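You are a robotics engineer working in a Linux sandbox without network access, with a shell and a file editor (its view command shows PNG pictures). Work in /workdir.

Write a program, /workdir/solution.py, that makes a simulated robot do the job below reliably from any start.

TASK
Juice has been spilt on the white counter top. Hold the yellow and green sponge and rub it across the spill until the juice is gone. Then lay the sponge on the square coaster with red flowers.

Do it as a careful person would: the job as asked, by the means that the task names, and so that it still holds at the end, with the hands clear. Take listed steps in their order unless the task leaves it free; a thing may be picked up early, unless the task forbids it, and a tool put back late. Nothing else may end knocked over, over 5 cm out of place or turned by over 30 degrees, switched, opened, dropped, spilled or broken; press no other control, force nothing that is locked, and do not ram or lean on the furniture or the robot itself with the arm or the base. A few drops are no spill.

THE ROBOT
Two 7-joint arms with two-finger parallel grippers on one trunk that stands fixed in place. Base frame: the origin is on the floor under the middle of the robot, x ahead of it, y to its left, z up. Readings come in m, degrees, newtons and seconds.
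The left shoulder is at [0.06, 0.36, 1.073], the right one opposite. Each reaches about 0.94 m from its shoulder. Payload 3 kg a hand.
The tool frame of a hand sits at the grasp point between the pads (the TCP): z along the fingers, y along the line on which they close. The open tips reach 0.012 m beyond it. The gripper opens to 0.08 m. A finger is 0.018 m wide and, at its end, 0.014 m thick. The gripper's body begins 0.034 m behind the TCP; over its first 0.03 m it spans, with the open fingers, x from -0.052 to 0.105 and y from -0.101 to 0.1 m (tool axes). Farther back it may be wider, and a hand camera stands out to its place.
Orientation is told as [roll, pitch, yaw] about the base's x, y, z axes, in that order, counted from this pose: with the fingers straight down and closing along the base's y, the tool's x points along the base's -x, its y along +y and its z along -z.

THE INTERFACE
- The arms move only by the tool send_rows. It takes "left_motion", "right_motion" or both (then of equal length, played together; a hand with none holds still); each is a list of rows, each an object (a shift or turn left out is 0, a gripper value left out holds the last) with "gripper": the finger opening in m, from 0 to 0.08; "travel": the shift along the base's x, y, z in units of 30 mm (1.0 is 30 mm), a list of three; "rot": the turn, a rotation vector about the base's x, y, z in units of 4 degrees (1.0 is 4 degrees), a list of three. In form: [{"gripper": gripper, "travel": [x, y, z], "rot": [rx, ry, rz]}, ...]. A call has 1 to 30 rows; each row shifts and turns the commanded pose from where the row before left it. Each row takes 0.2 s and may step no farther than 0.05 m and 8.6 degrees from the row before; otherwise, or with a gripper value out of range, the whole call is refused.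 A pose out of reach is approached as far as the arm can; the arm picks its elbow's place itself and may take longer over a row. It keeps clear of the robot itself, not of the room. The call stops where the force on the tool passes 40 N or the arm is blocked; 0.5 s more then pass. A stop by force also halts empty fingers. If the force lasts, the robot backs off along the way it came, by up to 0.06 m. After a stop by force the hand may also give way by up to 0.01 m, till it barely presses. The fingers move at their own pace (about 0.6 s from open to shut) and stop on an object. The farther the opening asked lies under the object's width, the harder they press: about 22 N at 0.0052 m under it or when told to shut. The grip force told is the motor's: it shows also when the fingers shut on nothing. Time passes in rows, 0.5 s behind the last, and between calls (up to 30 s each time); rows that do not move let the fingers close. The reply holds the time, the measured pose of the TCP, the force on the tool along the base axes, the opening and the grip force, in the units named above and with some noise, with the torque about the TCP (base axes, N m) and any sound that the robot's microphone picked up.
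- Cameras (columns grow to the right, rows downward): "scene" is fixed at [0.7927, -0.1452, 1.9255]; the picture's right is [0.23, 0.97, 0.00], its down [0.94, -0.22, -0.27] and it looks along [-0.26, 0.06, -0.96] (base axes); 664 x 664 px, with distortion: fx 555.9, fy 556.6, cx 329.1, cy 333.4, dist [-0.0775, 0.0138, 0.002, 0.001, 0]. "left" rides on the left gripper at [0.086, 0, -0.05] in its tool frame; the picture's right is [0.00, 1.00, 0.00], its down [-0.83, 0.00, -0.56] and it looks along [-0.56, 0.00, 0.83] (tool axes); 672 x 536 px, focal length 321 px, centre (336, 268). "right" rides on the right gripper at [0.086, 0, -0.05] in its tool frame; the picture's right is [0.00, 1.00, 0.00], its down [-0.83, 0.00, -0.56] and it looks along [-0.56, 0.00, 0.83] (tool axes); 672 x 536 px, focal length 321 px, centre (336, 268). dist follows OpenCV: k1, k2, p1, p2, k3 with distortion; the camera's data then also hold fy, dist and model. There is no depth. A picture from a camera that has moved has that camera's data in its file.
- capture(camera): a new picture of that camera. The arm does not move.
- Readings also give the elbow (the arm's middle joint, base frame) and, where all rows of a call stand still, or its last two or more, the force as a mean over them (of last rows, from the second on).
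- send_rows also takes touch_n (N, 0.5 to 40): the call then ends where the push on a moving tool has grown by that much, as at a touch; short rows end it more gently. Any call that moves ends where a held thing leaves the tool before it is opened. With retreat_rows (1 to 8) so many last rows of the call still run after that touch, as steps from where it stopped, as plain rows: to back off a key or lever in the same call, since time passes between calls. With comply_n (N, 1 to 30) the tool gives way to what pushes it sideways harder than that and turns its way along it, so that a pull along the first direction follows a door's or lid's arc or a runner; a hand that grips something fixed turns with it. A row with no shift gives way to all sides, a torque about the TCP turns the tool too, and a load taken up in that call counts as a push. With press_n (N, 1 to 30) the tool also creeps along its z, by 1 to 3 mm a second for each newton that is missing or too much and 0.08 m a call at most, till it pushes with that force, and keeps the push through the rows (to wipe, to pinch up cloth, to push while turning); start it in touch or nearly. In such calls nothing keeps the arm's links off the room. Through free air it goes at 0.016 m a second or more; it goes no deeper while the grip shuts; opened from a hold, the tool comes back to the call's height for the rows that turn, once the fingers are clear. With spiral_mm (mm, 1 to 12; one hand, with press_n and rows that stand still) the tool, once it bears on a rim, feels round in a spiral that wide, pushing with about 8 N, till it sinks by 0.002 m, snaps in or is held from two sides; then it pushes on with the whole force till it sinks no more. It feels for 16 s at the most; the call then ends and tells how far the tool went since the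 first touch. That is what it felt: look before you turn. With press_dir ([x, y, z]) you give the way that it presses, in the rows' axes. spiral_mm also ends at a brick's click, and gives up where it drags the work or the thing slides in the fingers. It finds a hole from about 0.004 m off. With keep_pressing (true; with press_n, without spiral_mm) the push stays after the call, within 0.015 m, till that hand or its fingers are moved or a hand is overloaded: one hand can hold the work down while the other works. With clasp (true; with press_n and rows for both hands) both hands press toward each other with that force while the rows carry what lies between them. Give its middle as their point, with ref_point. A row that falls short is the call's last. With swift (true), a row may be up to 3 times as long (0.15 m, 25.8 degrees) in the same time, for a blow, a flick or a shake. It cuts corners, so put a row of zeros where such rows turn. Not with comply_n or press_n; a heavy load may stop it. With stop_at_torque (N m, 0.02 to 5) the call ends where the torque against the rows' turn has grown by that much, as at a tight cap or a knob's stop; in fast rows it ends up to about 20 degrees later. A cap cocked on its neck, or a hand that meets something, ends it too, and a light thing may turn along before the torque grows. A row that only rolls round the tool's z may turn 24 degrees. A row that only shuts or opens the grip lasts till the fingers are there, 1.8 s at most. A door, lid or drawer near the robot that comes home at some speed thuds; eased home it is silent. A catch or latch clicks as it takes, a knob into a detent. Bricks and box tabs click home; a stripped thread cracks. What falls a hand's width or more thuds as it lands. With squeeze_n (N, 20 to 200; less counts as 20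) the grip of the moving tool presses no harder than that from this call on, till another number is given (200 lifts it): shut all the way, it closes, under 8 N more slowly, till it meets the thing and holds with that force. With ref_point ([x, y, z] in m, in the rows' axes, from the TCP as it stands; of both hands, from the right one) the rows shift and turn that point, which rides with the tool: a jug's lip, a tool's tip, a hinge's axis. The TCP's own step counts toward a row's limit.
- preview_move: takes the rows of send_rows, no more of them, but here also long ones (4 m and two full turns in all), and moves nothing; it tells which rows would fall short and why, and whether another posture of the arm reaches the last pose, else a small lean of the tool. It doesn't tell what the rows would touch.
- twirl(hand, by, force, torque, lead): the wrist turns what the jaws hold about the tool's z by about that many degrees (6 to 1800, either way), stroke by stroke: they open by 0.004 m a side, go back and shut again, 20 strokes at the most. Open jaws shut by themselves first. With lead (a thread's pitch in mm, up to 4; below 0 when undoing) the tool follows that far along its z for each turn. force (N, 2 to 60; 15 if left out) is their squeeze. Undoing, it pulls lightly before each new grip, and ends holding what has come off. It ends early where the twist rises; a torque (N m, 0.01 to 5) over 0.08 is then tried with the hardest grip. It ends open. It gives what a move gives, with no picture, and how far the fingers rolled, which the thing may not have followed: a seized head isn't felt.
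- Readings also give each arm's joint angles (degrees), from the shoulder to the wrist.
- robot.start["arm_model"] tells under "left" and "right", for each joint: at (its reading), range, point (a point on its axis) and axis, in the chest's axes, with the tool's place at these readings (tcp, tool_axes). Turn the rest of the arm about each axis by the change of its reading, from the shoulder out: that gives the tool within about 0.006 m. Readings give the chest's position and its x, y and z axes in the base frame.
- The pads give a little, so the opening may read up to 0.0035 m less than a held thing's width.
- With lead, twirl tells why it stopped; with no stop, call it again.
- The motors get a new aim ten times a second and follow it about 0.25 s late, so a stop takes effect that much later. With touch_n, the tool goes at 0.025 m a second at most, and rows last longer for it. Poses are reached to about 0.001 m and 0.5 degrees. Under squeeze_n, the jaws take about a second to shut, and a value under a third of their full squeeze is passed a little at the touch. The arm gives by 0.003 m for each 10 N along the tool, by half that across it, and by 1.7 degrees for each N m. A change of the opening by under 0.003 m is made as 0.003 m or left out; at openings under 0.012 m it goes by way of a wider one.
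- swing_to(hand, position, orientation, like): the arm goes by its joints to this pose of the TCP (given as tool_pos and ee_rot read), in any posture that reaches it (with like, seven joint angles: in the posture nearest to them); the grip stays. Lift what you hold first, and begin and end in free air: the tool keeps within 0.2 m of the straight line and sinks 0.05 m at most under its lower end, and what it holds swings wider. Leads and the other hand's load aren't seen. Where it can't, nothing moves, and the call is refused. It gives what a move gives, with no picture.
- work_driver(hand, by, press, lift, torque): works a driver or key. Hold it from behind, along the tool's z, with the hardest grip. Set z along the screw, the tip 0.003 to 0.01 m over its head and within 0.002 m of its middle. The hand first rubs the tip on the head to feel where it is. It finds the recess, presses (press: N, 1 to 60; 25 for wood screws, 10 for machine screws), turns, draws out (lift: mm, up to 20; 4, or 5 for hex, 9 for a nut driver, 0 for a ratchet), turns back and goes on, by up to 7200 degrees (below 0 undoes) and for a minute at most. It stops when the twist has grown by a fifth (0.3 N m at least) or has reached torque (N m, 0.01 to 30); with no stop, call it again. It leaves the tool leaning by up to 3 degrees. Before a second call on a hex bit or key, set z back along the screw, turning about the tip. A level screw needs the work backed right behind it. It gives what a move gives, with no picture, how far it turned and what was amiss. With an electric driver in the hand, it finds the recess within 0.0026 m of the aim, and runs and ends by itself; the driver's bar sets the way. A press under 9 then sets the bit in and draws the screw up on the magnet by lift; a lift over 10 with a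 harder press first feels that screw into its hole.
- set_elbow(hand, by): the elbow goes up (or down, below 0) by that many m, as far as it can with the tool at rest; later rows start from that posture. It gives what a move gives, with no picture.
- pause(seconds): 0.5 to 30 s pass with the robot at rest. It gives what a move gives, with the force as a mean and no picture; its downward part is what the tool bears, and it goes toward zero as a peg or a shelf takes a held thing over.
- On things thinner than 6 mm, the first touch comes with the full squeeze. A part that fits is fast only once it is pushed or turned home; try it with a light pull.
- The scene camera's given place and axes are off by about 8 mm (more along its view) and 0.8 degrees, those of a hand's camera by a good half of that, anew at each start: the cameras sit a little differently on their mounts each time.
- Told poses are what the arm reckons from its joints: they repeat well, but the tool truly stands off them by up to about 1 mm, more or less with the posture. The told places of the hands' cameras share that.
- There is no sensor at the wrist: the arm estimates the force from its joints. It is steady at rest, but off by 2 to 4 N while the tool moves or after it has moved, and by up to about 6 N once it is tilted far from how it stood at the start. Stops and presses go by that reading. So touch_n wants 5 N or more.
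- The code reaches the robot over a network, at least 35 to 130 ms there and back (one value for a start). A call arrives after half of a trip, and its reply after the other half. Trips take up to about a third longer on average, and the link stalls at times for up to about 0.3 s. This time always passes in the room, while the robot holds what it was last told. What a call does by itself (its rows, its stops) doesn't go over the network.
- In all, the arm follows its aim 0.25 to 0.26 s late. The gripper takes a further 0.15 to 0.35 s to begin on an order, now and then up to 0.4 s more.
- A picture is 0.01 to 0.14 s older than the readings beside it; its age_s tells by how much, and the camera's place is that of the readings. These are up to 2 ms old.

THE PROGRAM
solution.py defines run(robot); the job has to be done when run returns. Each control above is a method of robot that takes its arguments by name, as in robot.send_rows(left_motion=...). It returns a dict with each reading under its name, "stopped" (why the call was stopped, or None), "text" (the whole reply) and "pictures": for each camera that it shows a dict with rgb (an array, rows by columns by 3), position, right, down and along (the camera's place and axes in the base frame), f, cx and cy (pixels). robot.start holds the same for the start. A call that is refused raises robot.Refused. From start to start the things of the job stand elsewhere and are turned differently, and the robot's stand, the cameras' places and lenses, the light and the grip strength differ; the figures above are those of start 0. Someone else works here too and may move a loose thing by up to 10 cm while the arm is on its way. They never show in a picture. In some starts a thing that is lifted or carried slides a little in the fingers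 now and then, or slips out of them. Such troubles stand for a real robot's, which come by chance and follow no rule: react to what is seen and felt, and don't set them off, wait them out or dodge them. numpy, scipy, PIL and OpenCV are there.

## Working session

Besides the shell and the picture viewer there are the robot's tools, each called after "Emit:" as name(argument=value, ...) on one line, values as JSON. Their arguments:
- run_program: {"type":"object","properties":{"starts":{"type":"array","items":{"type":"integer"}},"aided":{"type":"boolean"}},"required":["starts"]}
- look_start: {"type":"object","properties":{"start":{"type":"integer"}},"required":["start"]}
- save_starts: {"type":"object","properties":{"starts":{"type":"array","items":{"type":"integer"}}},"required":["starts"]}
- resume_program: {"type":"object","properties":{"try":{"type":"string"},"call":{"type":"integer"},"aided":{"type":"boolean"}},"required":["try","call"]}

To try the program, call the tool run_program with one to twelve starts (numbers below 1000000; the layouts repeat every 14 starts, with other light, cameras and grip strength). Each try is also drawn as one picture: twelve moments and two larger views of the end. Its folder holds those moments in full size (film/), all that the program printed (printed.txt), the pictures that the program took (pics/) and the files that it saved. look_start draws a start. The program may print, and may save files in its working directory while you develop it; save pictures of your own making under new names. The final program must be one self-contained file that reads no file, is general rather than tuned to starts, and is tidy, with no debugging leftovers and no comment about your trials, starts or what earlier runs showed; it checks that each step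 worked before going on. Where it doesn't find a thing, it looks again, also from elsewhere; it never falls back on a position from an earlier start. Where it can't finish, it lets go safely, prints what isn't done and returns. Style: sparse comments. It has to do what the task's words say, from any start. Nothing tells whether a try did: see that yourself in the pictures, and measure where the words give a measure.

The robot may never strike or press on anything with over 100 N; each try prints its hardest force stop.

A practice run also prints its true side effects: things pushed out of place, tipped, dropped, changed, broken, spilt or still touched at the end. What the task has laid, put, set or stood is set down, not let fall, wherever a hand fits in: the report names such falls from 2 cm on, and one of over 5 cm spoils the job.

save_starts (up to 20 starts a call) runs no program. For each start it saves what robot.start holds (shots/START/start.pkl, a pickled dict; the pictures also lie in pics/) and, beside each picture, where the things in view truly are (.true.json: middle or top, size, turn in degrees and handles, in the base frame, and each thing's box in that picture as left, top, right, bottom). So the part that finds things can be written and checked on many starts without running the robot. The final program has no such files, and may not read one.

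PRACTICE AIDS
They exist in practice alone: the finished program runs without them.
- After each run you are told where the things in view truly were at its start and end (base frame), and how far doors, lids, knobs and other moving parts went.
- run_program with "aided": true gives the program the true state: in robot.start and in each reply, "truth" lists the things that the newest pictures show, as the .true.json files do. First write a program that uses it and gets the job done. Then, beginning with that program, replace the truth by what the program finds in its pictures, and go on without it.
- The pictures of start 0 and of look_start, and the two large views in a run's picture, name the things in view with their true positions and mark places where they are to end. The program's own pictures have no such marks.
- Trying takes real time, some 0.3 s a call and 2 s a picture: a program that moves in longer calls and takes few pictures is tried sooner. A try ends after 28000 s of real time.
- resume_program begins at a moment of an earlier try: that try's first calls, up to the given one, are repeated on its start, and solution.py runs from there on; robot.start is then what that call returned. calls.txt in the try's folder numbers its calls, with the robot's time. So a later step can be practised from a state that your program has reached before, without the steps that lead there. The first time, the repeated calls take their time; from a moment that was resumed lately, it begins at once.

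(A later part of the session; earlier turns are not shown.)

View /tmp/m0.png

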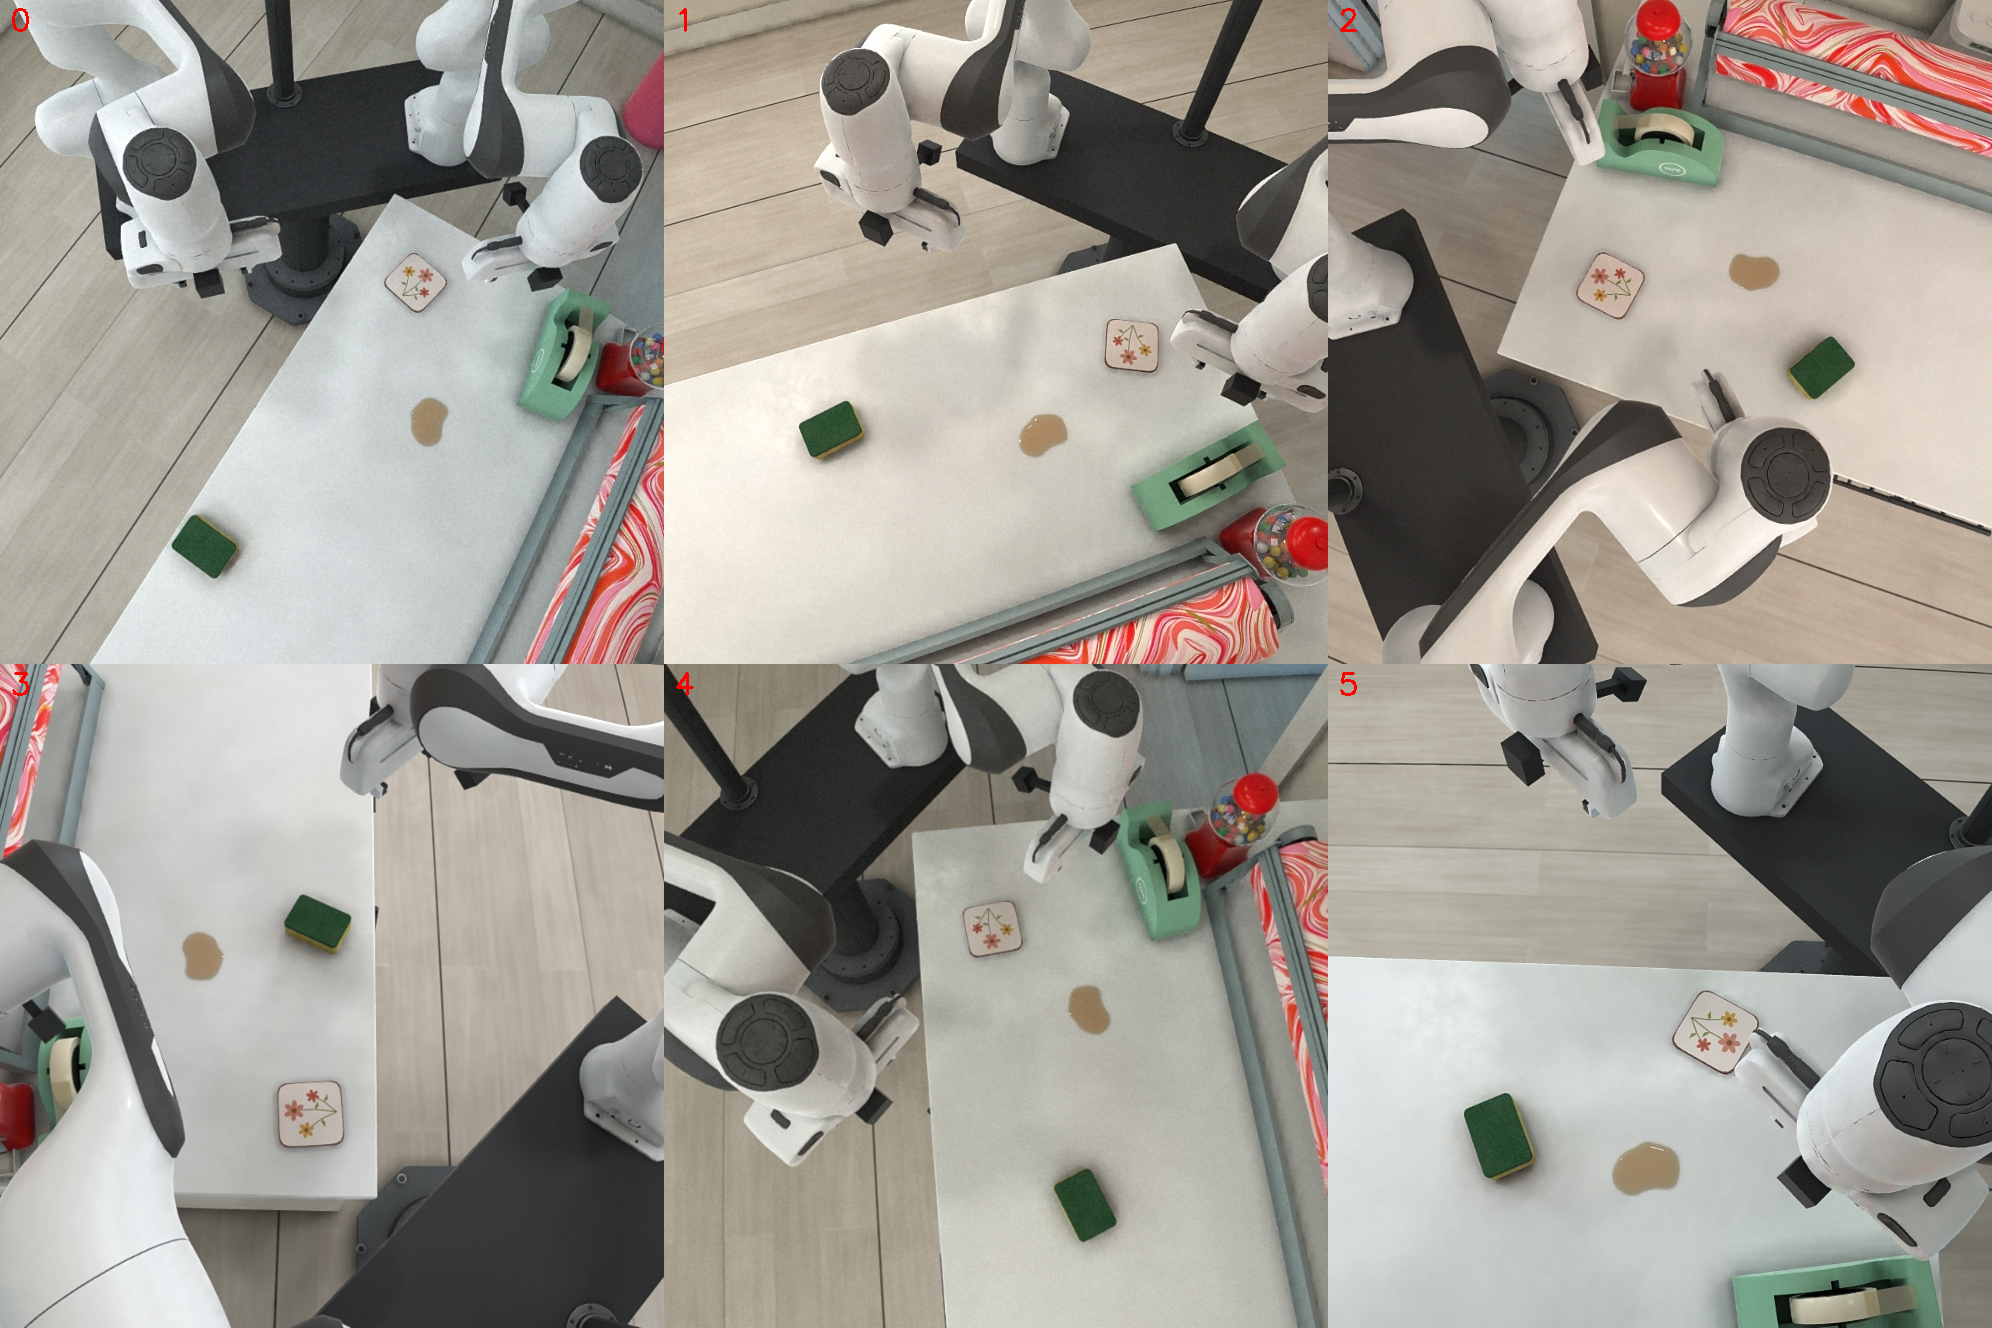

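View /tmp/m1.png

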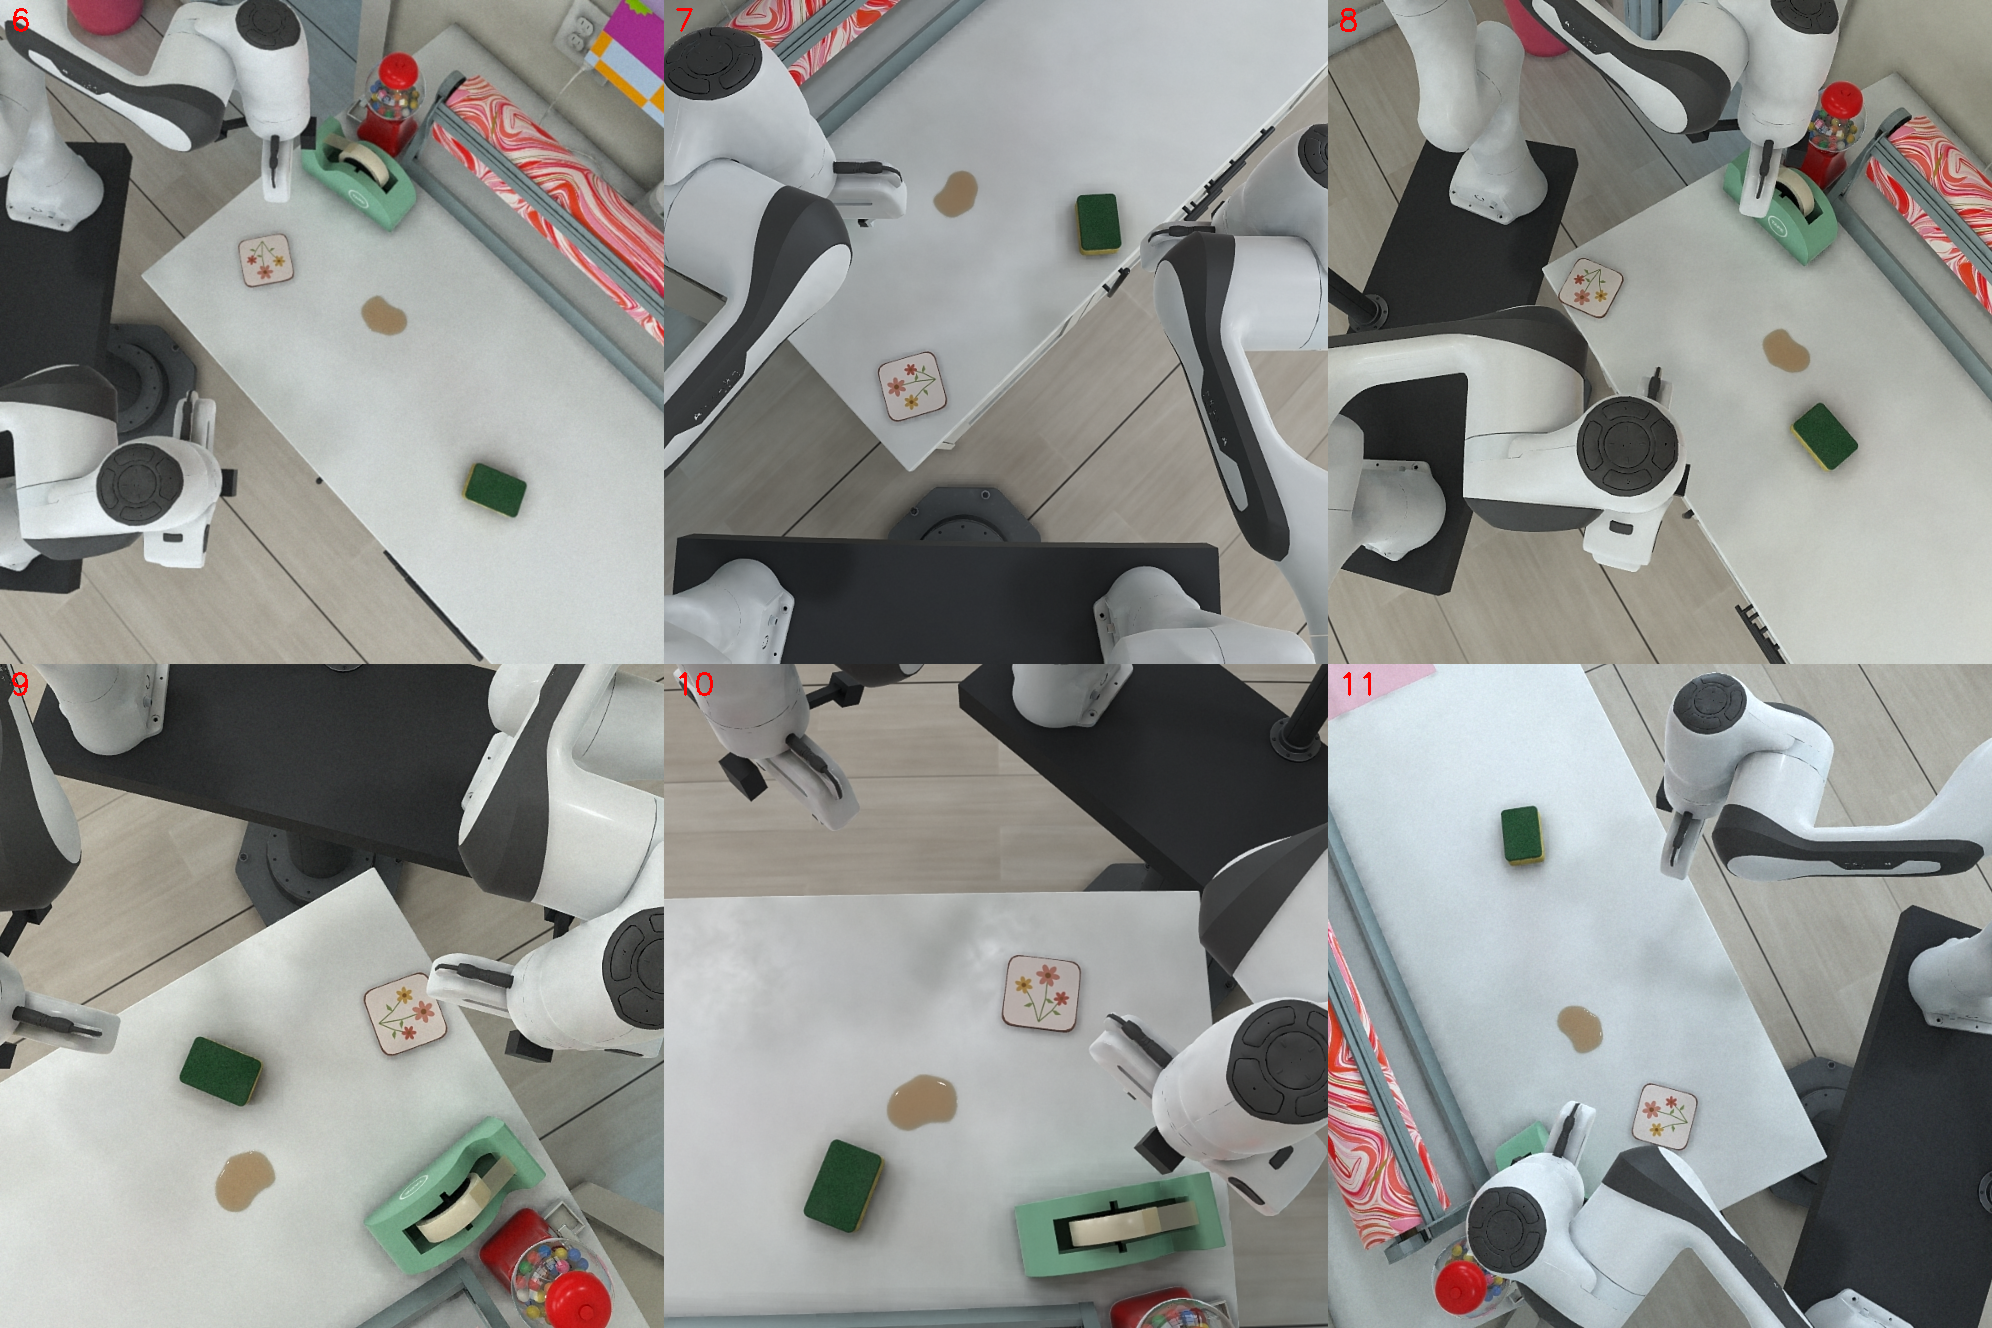

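View /tmp/m2.png

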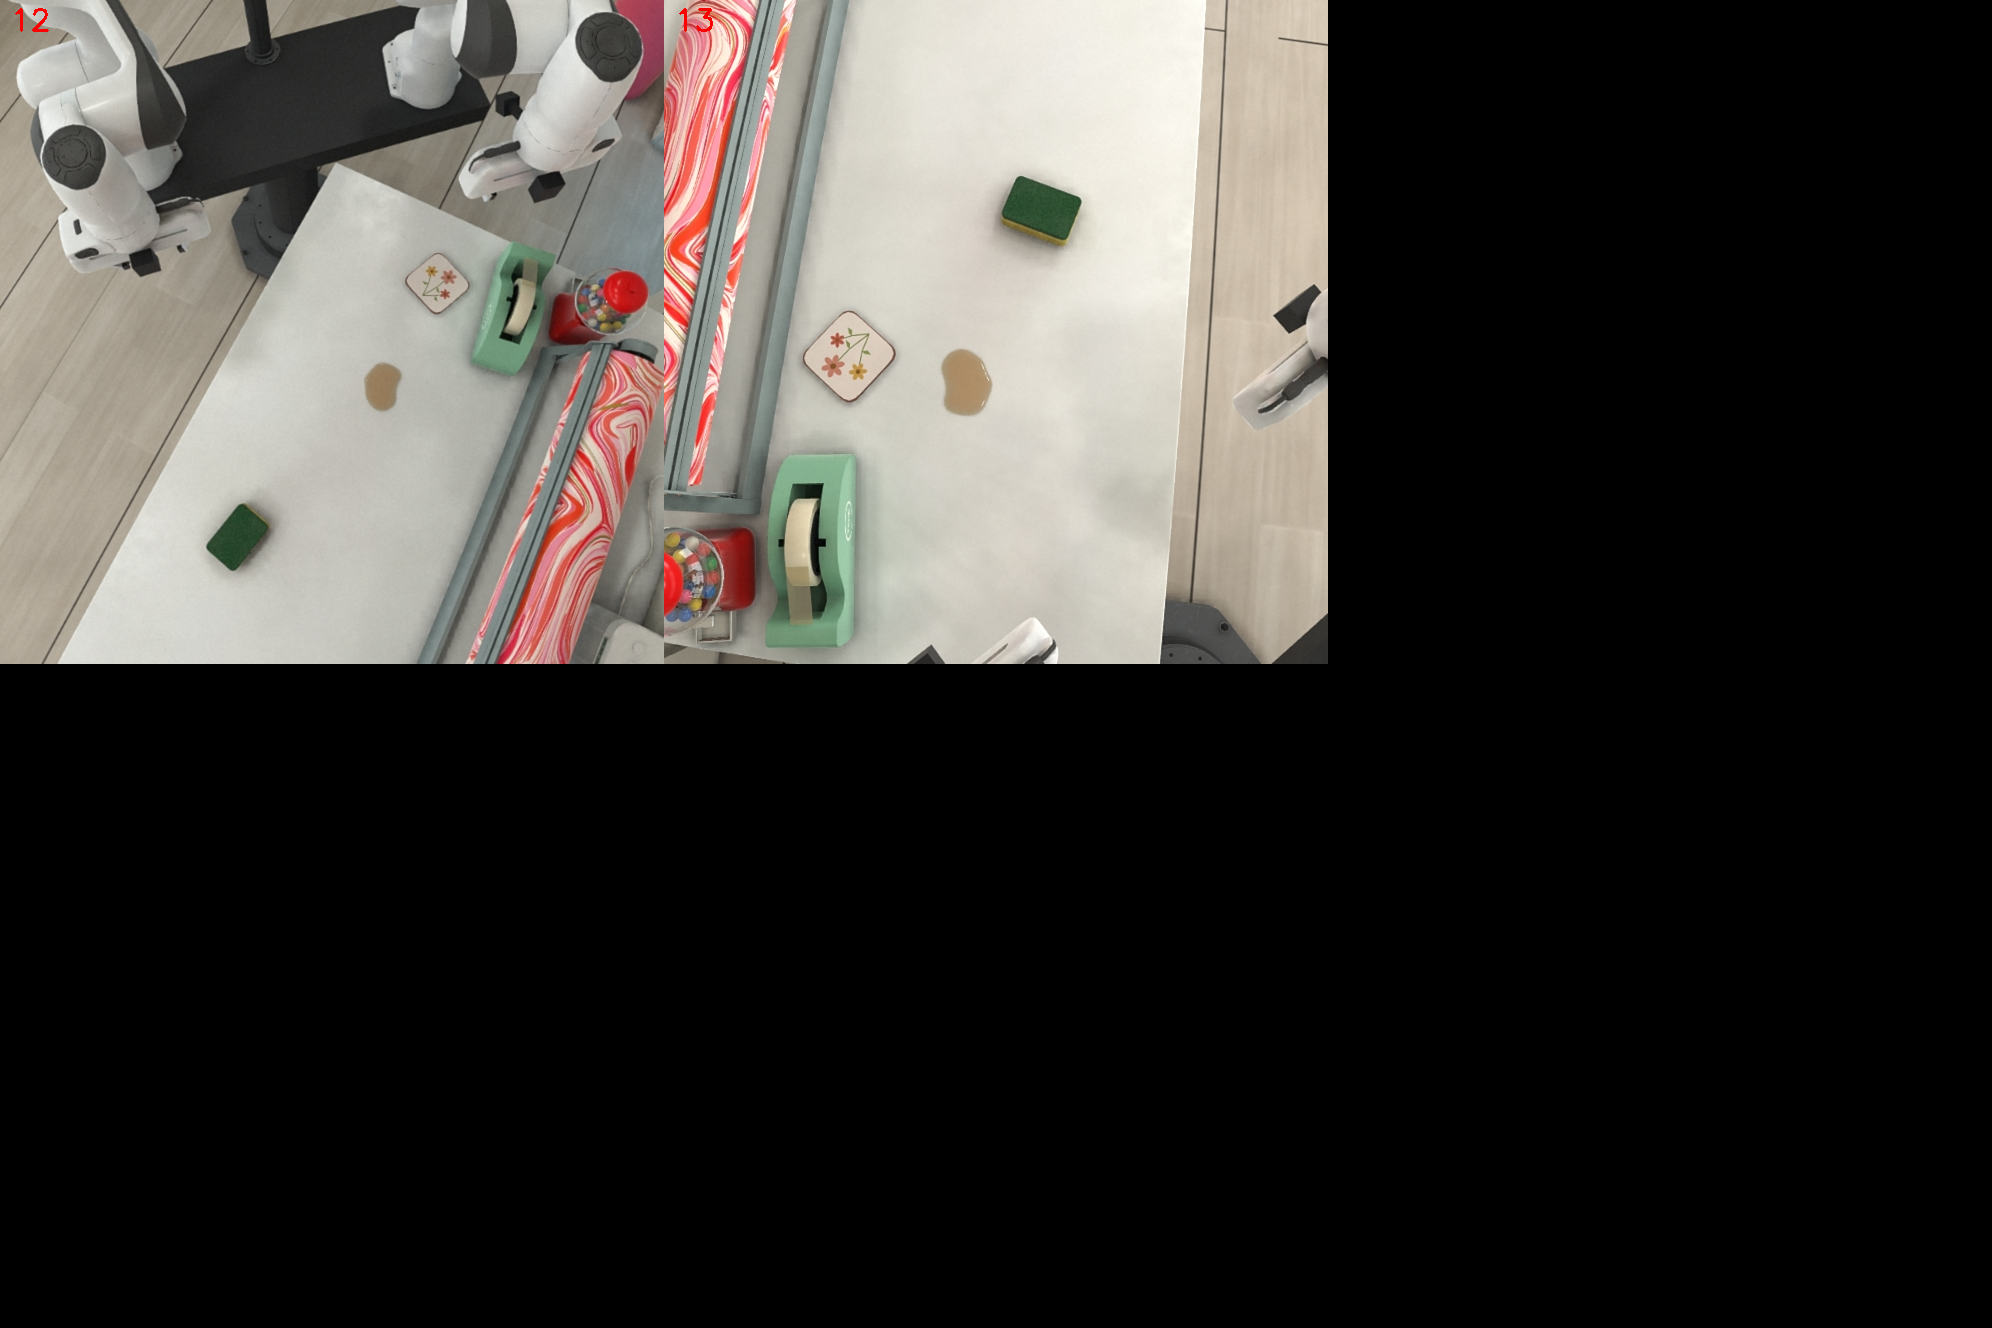

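```bash
cd /workdir; python3 -c "
import json,pickle,numpy as np
np.set_printoptions(precision=3,suppress=True)
for i in range(14):
    d=pickle.load(open(f'shots/{i}/start.pkl','rb'))
    print('==',i,'L',d['left_tool_pos'],d['left_ee_rot'],'R',d['right_tool_pos'],d['right_ee_rot'],'chest',d['chest position'],'cam',d['pictures']['scene']['position'],d['pictures']['scene']['f'], d['pictures']['left']['f'])
    seen={}
    for c in ['scene','left','right']:
        for t in json.load(open(f'shots/{i}/pics/000_{c}.true.json'))['things']:
            if t['name'] not in seen: seen[t['name']]=t
    for n,t in seen.items():
        if n in('gumball','tape end','tape hub','tape roll'): continue
        if n=='sponge':
            c=np.array(t['corners']);e1=c[1]-c[0];e2=c[2]-c[1]
            print('  ',n,t['centre'],np.linalg.norm(e1[:2]).round(3),np.linalg.norm(e2[:2]).round(3),np.degrees(np.arctan2(e1[1],e1[0])).round(),t['top_z'],c[:,2])
        else: print('  ',n,t['centre'],t.get('size'),t.get('yaw'),t.get('foot_top_z'))
"
```

```text
== 0 L [0.5501, 0.2339, 1.1463] [-0.1, 0.1, 0.1] R [0.4696, -0.2155, 1.1845] [0.0, 0.0, 0.0] chest [-0.0, -0.0, 1.073] cam [ 0.793 -0.145  1.925] 555.9 320.6
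   sponge [0.839, -0.344, 0.926] 0.09 0.06 -137.0 0.942 [0.913 0.913 0.913 0.927]
   floral coaster [0.46, 0.136, 0.912] [0.095, 0.095, 0.004] 33.0 [0.91, 0.914]
   tape dispenser [0.668, 0.35, 0.961] [0.218, 0.08, 0.102] -36.0 [0.91, 1.012]
   gumball machine lid [0.724, 0.475, 1.107] [0.07, 0.068, 0.023] -123.0 [1.095, 1.118]
== 1 L [0.5787, 0.2159, 1.1466] [0.0, -0.1, 0.0] R [0.6165, -0.2827, 1.1929] [0.0, 0.0, 0.0] chest [0.0001, -0.0001, 1.073] cam [0.913 0.039 1.892] 575.2 320.6
   sponge [0.89, -0.304, 0.926] 0.089 0.06 146.0 0.942 [0.927 0.939 0.913 0.913]
   floral coaster [0.501, 0.086, 0.912] [0.095, 0.095, 0.004] -69.0 [0.91, 0.914]
   tape dispenser [0.668, 0.28, 0.961] [0.218, 0.08, 0.102] -36.0 [0.91, 1.012]
   gumball machine lid [0.724, 0.404, 1.107] [0.07, 0.068, 0.023] -123.0 [1.095, 1.118]
== 2 L [0.5203, 0.255, 1.2086] [0.0, 0.0, 0.1] R [0.5282, -0.2207, 1.1576] [0.0, 0.0, 0.2] chest [-0.0001, 0.0, 1.0729] cam [ 0.462 -0.136  1.847] 560.8 320.6
   sponge [0.743, -0.183, 0.926] 0.089 0.059 -167.0 0.942 [0.913 0.913 0.913 0.927]
   floral coaster [0.487, 0.1, 0.912] [0.095, 0.095, 0.004] 37.0 [0.91, 0.914]
   gumball machine lid [0.724, 0.404, 1.107] [0.07, 0.068, 0.023] -123.0 [1.095, 1.118]
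   tape dispenser [0.668, 0.28, 0.961] [0.218, 0.08, 0.102] -36.0 [0.91, 1.012]
== 3 L [0.6433, 0.2662, 1.2263] [0.0, 0.0, 0.1] R [0.5629, -0.2442, 1.2251] [0.0, 0.0, -0.1] chest [0.0, -0.0, 1.0729] cam [0.239 0.213 1.836] 637.9 320.6
   sponge [0.592, -0.119, 0.926] 0.089 0.06 -160.0 0.942 [0.913 0.913 0.913 0.927]
   floral coaster [0.378, 0.1, 0.912] [0.095, 0.095, 0.004] -41.0 [0.91, 0.914]
   gumball machine lid [0.688, 0.439, 1.107] [0.07, 0.068, 0.023] -123.0 [1.095, 1.118]
== 4 L [0.6009, 0.1713, 1.1338] [0.0, 0.0, 0.0] R [0.6188, -0.278, 1.2156] [0.0, 0.0, 0.0] chest [0.0, -0.0001, 1.0731] cam [ 0.801 -0.231  1.899] 599.7 320.6
   sponge [0.942, -0.206, 0.926] 0.09 0.059 156.0 0.942 [0.913 0.939 0.913 0.913]
   floral coaster [0.537, 0.059, 0.912] [0.095, 0.095, 0.004] -130.0 [0.91, 0.914]
   tape dispenser [0.704, 0.315, 0.961] [0.218, 0.08, 0.102] -36.0 [0.91, 1.012]
   gumball machine lid [0.759, 0.439, 1.107] [0.07, 0.068, 0.023] -123.0 [1.095, 1.118]
== 5 L [0.586, 0.1759, 1.2243] [0.0, 0.2, 0.0] R [0.4984, -0.2764, 1.2231] [0.0, 0.0, 0.1] chest [0.0002, 0.0002, 1.0728] cam [0.74  0.136 1.815] 692.5 320.6
   sponge [0.8, -0.106, 0.926] 0.059 0.09 160.0 0.942 [0.939 0.913 0.913 0.927]
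   floral coaster [0.493, -0.022, 0.912] [0.095, 0.095, 0.004] 17.0 [0.91, 0.914]
   gumball machine lid [0.688, 0.439, 1.107] [0.07, 0.068, 0.023] -123.0 [1.095, 1.118]
   tape dispenser [0.633, 0.315, 0.961] [0.218, 0.08, 0.102] -36.0 [0.91, 1.012]
   first stirring spring [0.688, 0.425, 1.024] None None None
== 6 L [0.5738, 0.2364, 1.1534] [0.0, 0.0, 0.1] R [0.4981, -0.252, 1.1773] [-0.1, 0.1, 0.0] chest [-0.0, -0.0, 1.0731] cam [ 0.661 -0.236  1.964] 593.3 320.6
   sponge [0.953, -0.254, 0.926] 0.09 0.061 159.0 0.942 [0.913 0.913 0.913 0.927]
   floral coaster [0.533, 0.152, 0.912] [0.095, 0.095, 0.004] -166.0 [0.91, 0.914]
   tape dispenser [0.704, 0.315, 0.961] [0.218, 0.08, 0.102] -36.0 [0.91, 1.012]
   gumball machine lid [0.759, 0.44, 1.107] [0.07, 0.068, 0.023] -123.0 [1.095, 1.118]
== 7 L [0.588, 0.1063, 1.2197] [0.0, 0.0, 0.0] R [0.5495, -0.3541, 1.1633] [0.0, 0.0, 0.0] chest [-0.0001, -0.0001, 1.0729] cam [ 0.327 -0.087  1.859] 593.6 320.6
   sponge [0.699, -0.255, 0.926] 0.09 0.06 -176.0 0.942 [0.913 0.913 0.913 0.927]
   floral coaster [0.43, 0.042, 0.912] [0.095, 0.095, 0.004] 17.0 [0.91, 0.914]
   tape dispenser [0.704, 0.244, 0.961] [0.218, 0.08, 0.102] -36.0 [0.91, 1.012]
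   gumball machine lid [0.759, 0.369, 1.107] [0.07, 0.068, 0.023] -123.0 [1.095, 1.118]
   first stirring spring [0.758, 0.355, 1.024] None None None
== 8 L [0.5689, 0.2191, 1.1738] [0.0, 0.0, 0.1] R [0.4997, -0.2243, 1.1842] [0.0, 0.0, 0.0] chest [-0.0001, -0.0002, 1.0731] cam [ 0.52  -0.266  1.873] 570.0 320.6
   sponge [0.767, -0.085, 0.926] 0.089 0.06 140.0 0.942 [0.913 0.913 0.927 0.939]
   floral coaster [0.326, 0.094, 0.912] [0.095, 0.095, 0.004] 168.0 [0.91, 0.914]
   tape dispenser [0.633, 0.315, 0.961] [0.218, 0.08, 0.102] -36.0 [0.91, 1.012]
   gumball machine lid [0.688, 0.44, 1.107] [0.07, 0.068, 0.023] -123.0 [1.095, 1.118]
   first stirring spring [0.687, 0.426, 1.024] None None None
== 9 L [0.4428, 0.3265, 1.1502] [0.0, 0.0, 0.1] R [0.5683, -0.1321, 1.1828] [0.0, 0.0, 0.0] chest [-0.0001, -0.0001, 1.0728] cam [0.546 0.148 1.802] 652.2 320.6
   sponge [0.589, 0.022, 0.926] 0.059 0.09 173.0 0.942 [0.913 0.927 0.939 0.927]
   floral coaster [0.452, 0.241, 0.912] [0.095, 0.095, 0.004] 34.0 [0.91, 0.914]
   tape dispenser [0.668, 0.35, 0.961] [0.218, 0.08, 0.102] -36.0 [0.91, 1.012]
   gumball machine lid [0.724, 0.475, 1.107] [0.07, 0.068, 0.023] -123.0 [1.095, 1.118]
== 10 L [0.5853, 0.2349, 1.1608] [0.0, 0.0, 0.1] R [0.5953, -0.2802, 1.1572] [0.0, 0.0, 0.1] chest [0.0001, -0.0001, 1.073] cam [0.753 0.167 1.841] 758.5 320.6
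   sponge [0.857, 0.023, 0.926] 0.09 0.06 -156.0 0.942 [0.913 0.927 0.913 0.913]
   floral coaster [0.517, 0.025, 0.912] [0.095, 0.095, 0.004] 127.0 [0.91, 0.914]
   gumball machine lid [0.724, 0.404, 1.107] [0.07, 0.068, 0.023] -123.0 [1.095, 1.118]
   tape dispenser [0.668, 0.28, 0.961] [0.218, 0.08, 0.102] -36.0 [0.91, 1.012]
== 11 L [0.607, 0.178, 1.1439] [0.0, 0.1, 0.1] R [0.6043, -0.3361, 1.1292] [0.0, -0.1, 0.0] chest [-0.0001, 0.0, 1.073] cam [0.535 0.019 1.934] 611.2 320.6
   sponge [0.902, -0.302, 0.926] 0.06 0.089 -152.0 0.942 [0.927 0.913 0.913 0.913]
   floral coaster [0.503, 0.071, 0.912] [0.095, 0.095, 0.004] -85.0 [0.91, 0.914]
   tape dispenser [0.633, 0.245, 0.961] [0.218, 0.08, 0.102] -36.0 [0.91, 1.012]
   gumball machine lid [0.688, 0.369, 1.107] [0.07, 0.068, 0.023] -123.0 [1.095, 1.118]
== 12 L [0.5741, 0.2286, 1.1939] [0.0, 0.0, -0.1] R [0.4777, -0.3184, 1.1189] [0.0, 0.0, 0.0] chest [-0.0, -0.0001, 1.0729] cam [ 0.87  -0.165  1.922] 558.3 320.6
   sponge [0.926, -0.339, 0.926] 0.059 0.09 -147.0 0.942 [0.913 0.913 0.927 0.913]
   floral coaster [0.605, 0.145, 0.912] [0.095, 0.095, 0.004] 22.0 [0.91, 0.914]
   gumball machine lid [0.759, 0.369, 1.107] [0.07, 0.068, 0.023] -123.0 [1.095, 1.118]
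== 13 L [0.5008, 0.174, 1.1421] [0.0, 0.0, 0.0] R [0.5376, -0.2775, 1.1588] [0.0, 0.0, 0.0] chest [0.0001, 0.0001, 1.073] cam [0.613 0.04  1.841] 722.0 320.6
   sponge [0.88, -0.242, 0.926] 0.09 0.059 -149.0 0.942 [0.913 0.913 0.913 0.927]
   floral coaster [0.879, 0.08, 0.912] [0.095, 0.095, 0.004] 11.0 [0.91, 0.914]
   tape dispenser [0.704, 0.244, 0.961] [0.218, 0.08, 0.102] -36.0 [0.91, 1.012]
   gumball machine lid [0.759, 0.369, 1.107] [0.07, 0.068, 0.023] -123.0 [1.095, 1.118]
```

```bash
cd /workdir; python3 -c "
import cv2, numpy as np
ims=[]
for i in [1,3,7,9,12,13]:
  for c in ['left','right']:
    im=cv2.imread(f'shots/{i}/pics/000_{c}.png'); cv2.putText(im,f'{i}{c}',(10,30),0,1,(0,0,255),2); ims.append(cv2.resize(im,(480,383)))
cv2.imwrite('/tmp/m0.png',np.vstack([np.hstack(ims[k:k+4]) for k in (0,4,8)]))
"
```

```text
(no output)
```

View /tmp/m0.png

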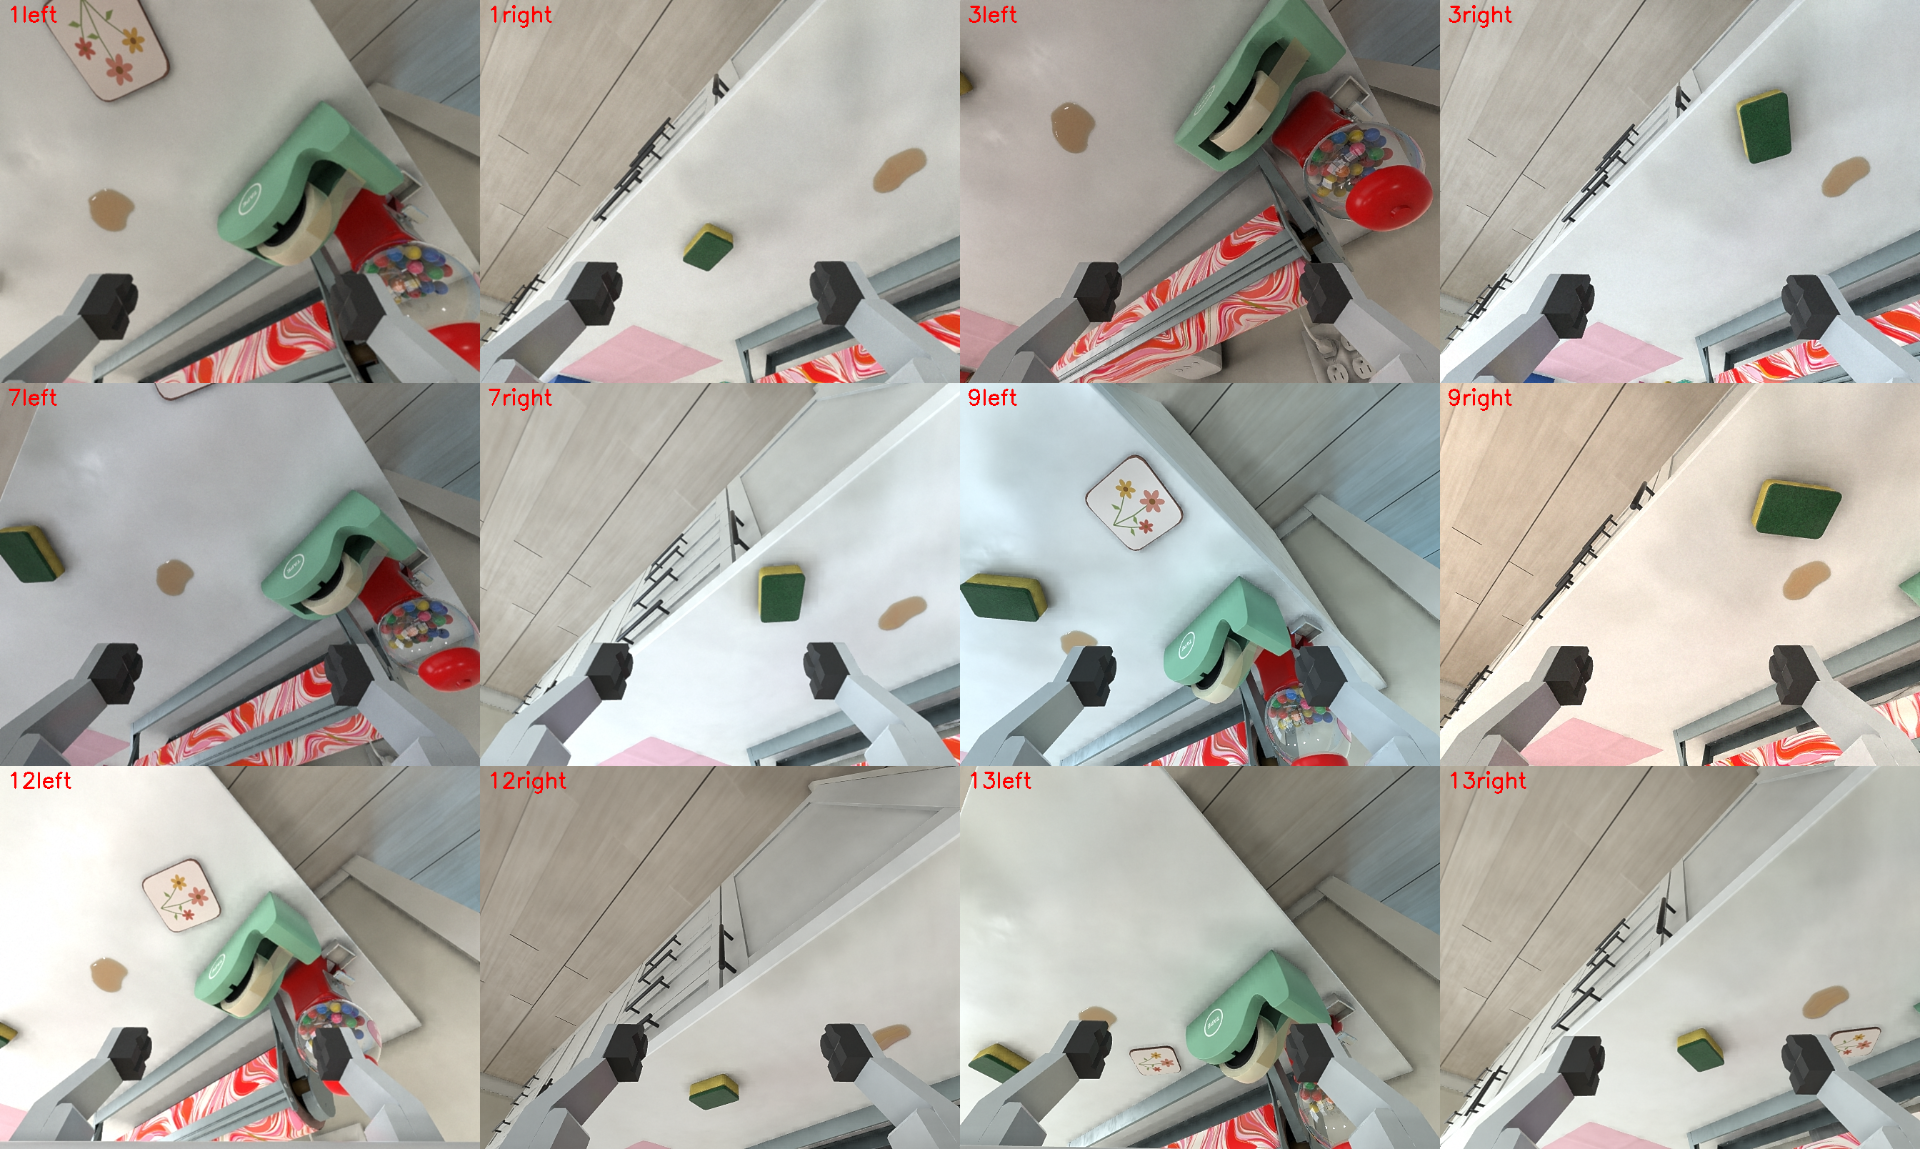

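Emit:
look_start(start=13)

```text
time: 0.0
left_tool_pos: [0.5008, 0.174, 1.1421]
left_ee_rot: [0.0, 0.0, 0.0]
left_ft_force: [0.0, 0.0, 0.0]
left_wrist_torque: [0.0, 0.0, 0.0]
left_grip_width: 0.08
left_grip_force: 0.0
left_joint angles: [14.6, -14.6, 7.5, 123.9, 2.0, 70.6, 21.3]
left_elbow: [0.057, 0.35, 1.399]
right_tool_pos: [0.5376, -0.2775, 1.1588]
right_ee_rot: [0.0, 0.0, 0.0]
right_ft_force: [0.0, 0.0, 0.0]
right_wrist_torque: [0.0, 0.0, 0.0]
right_grip_width: 0.08
right_grip_force: 0.1
right_joint angles: [5.0, -13.7, 4.3, 120.7, 1.1, 73.0, 8.9]
right_elbow: [0.0648, -0.353, 1.399]
chest position: [0.0001, 0.0001, 1.073]
chest axes: [[1.0, 0.0, 0.0], [0.0, 1.0, 0.0], [0.0, 0.0, 1.0]]
pictures: runs/002_start13/pics/000_scene.png, runs/002_start13/pics/000_right.png, runs/002_start13/pics/000_left.png
```

```bash
mkdir -p /workdir/dev && cd /workdir/dev && cat > common.py <<'EOF'
import pickle, json, numpy as np, cv2
def load(i): return pickle.load(open(f'/workdir/shots/{i}/start.pkl','rb'))
def truth(i):
    seen={}
    for c in ['scene','left','right']:
        for t in json.load(open(f'/workdir/shots/{i}/pics/000_{c}.true.json'))['things']:
            seen.setdefault(t['name'],t)
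    return seen
def project(p,P):
    d=np.asarray(P,float)-p['position']
    z=d@p['along']; x=(d@p['right'])/z; y=(d@p['down'])/z
    if 'dist' in p:
        k1,k2,p1,p2,k3=p['dist']; r2=x*x+y*y; g=1+k1*r2+k2*r2*r2+k3*r2**3
        x,y=x*g+2*p1*x*y+p2*(r2+2*x*x), y*g+p1*(r2+2*y*y)+2*p2*x*y
    return np.stack([p['f']*x+p['cx'],p.get('fy',p['f'])*y+p['cy']],-1)
def top(p,z=0.91,res=0.002,x0=0.1,x1=1.2,y0=-0.6,y1=0.6):
    xs=np.arange(x1,x0,-res); ys=np.arange(y1,y0,-res)
    X,Y=np.meshgrid(xs,ys,indexing='ij')
    uv=project(p,np.stack([X,Y,np.full_like(X,z)],-1)).astype(np.float32)
    return cv2.remap(p['rgb'],uv[...,0],uv[...,1],cv2.INTER_LINEAR)
EOF
python3 -c "
from common import *
ims=[]
for i in range(14):
    d=load(i); t=top(d['pictures']['scene'])[...,::-1].copy()
    for r in (0.80,0.90):
        cv2.circle(t,(int((0.6+0.36)/0.002),int((1.2-0.06)/0.002)),int(r/0.002),(255,0,0),1)
        cv2.circle(t,(int((0.6-0.36)/0.002),int((1.2-0.06)/0.002)),int(r/0.002),(0,160,255),1)
    cv2.putText(t,str(i),(10,30),0,1,(0,0,255),2); ims.append(cv2.resize(t,(400,367),interpolation=cv2.INTER_AREA))
ims.append(ims[0]*0)
cv2.imwrite('/tmp/m0.png',np.vstack([np.hstack(ims[k:k+5]) for k in (0,5,10)]))
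"
```

```text
(no output)
```

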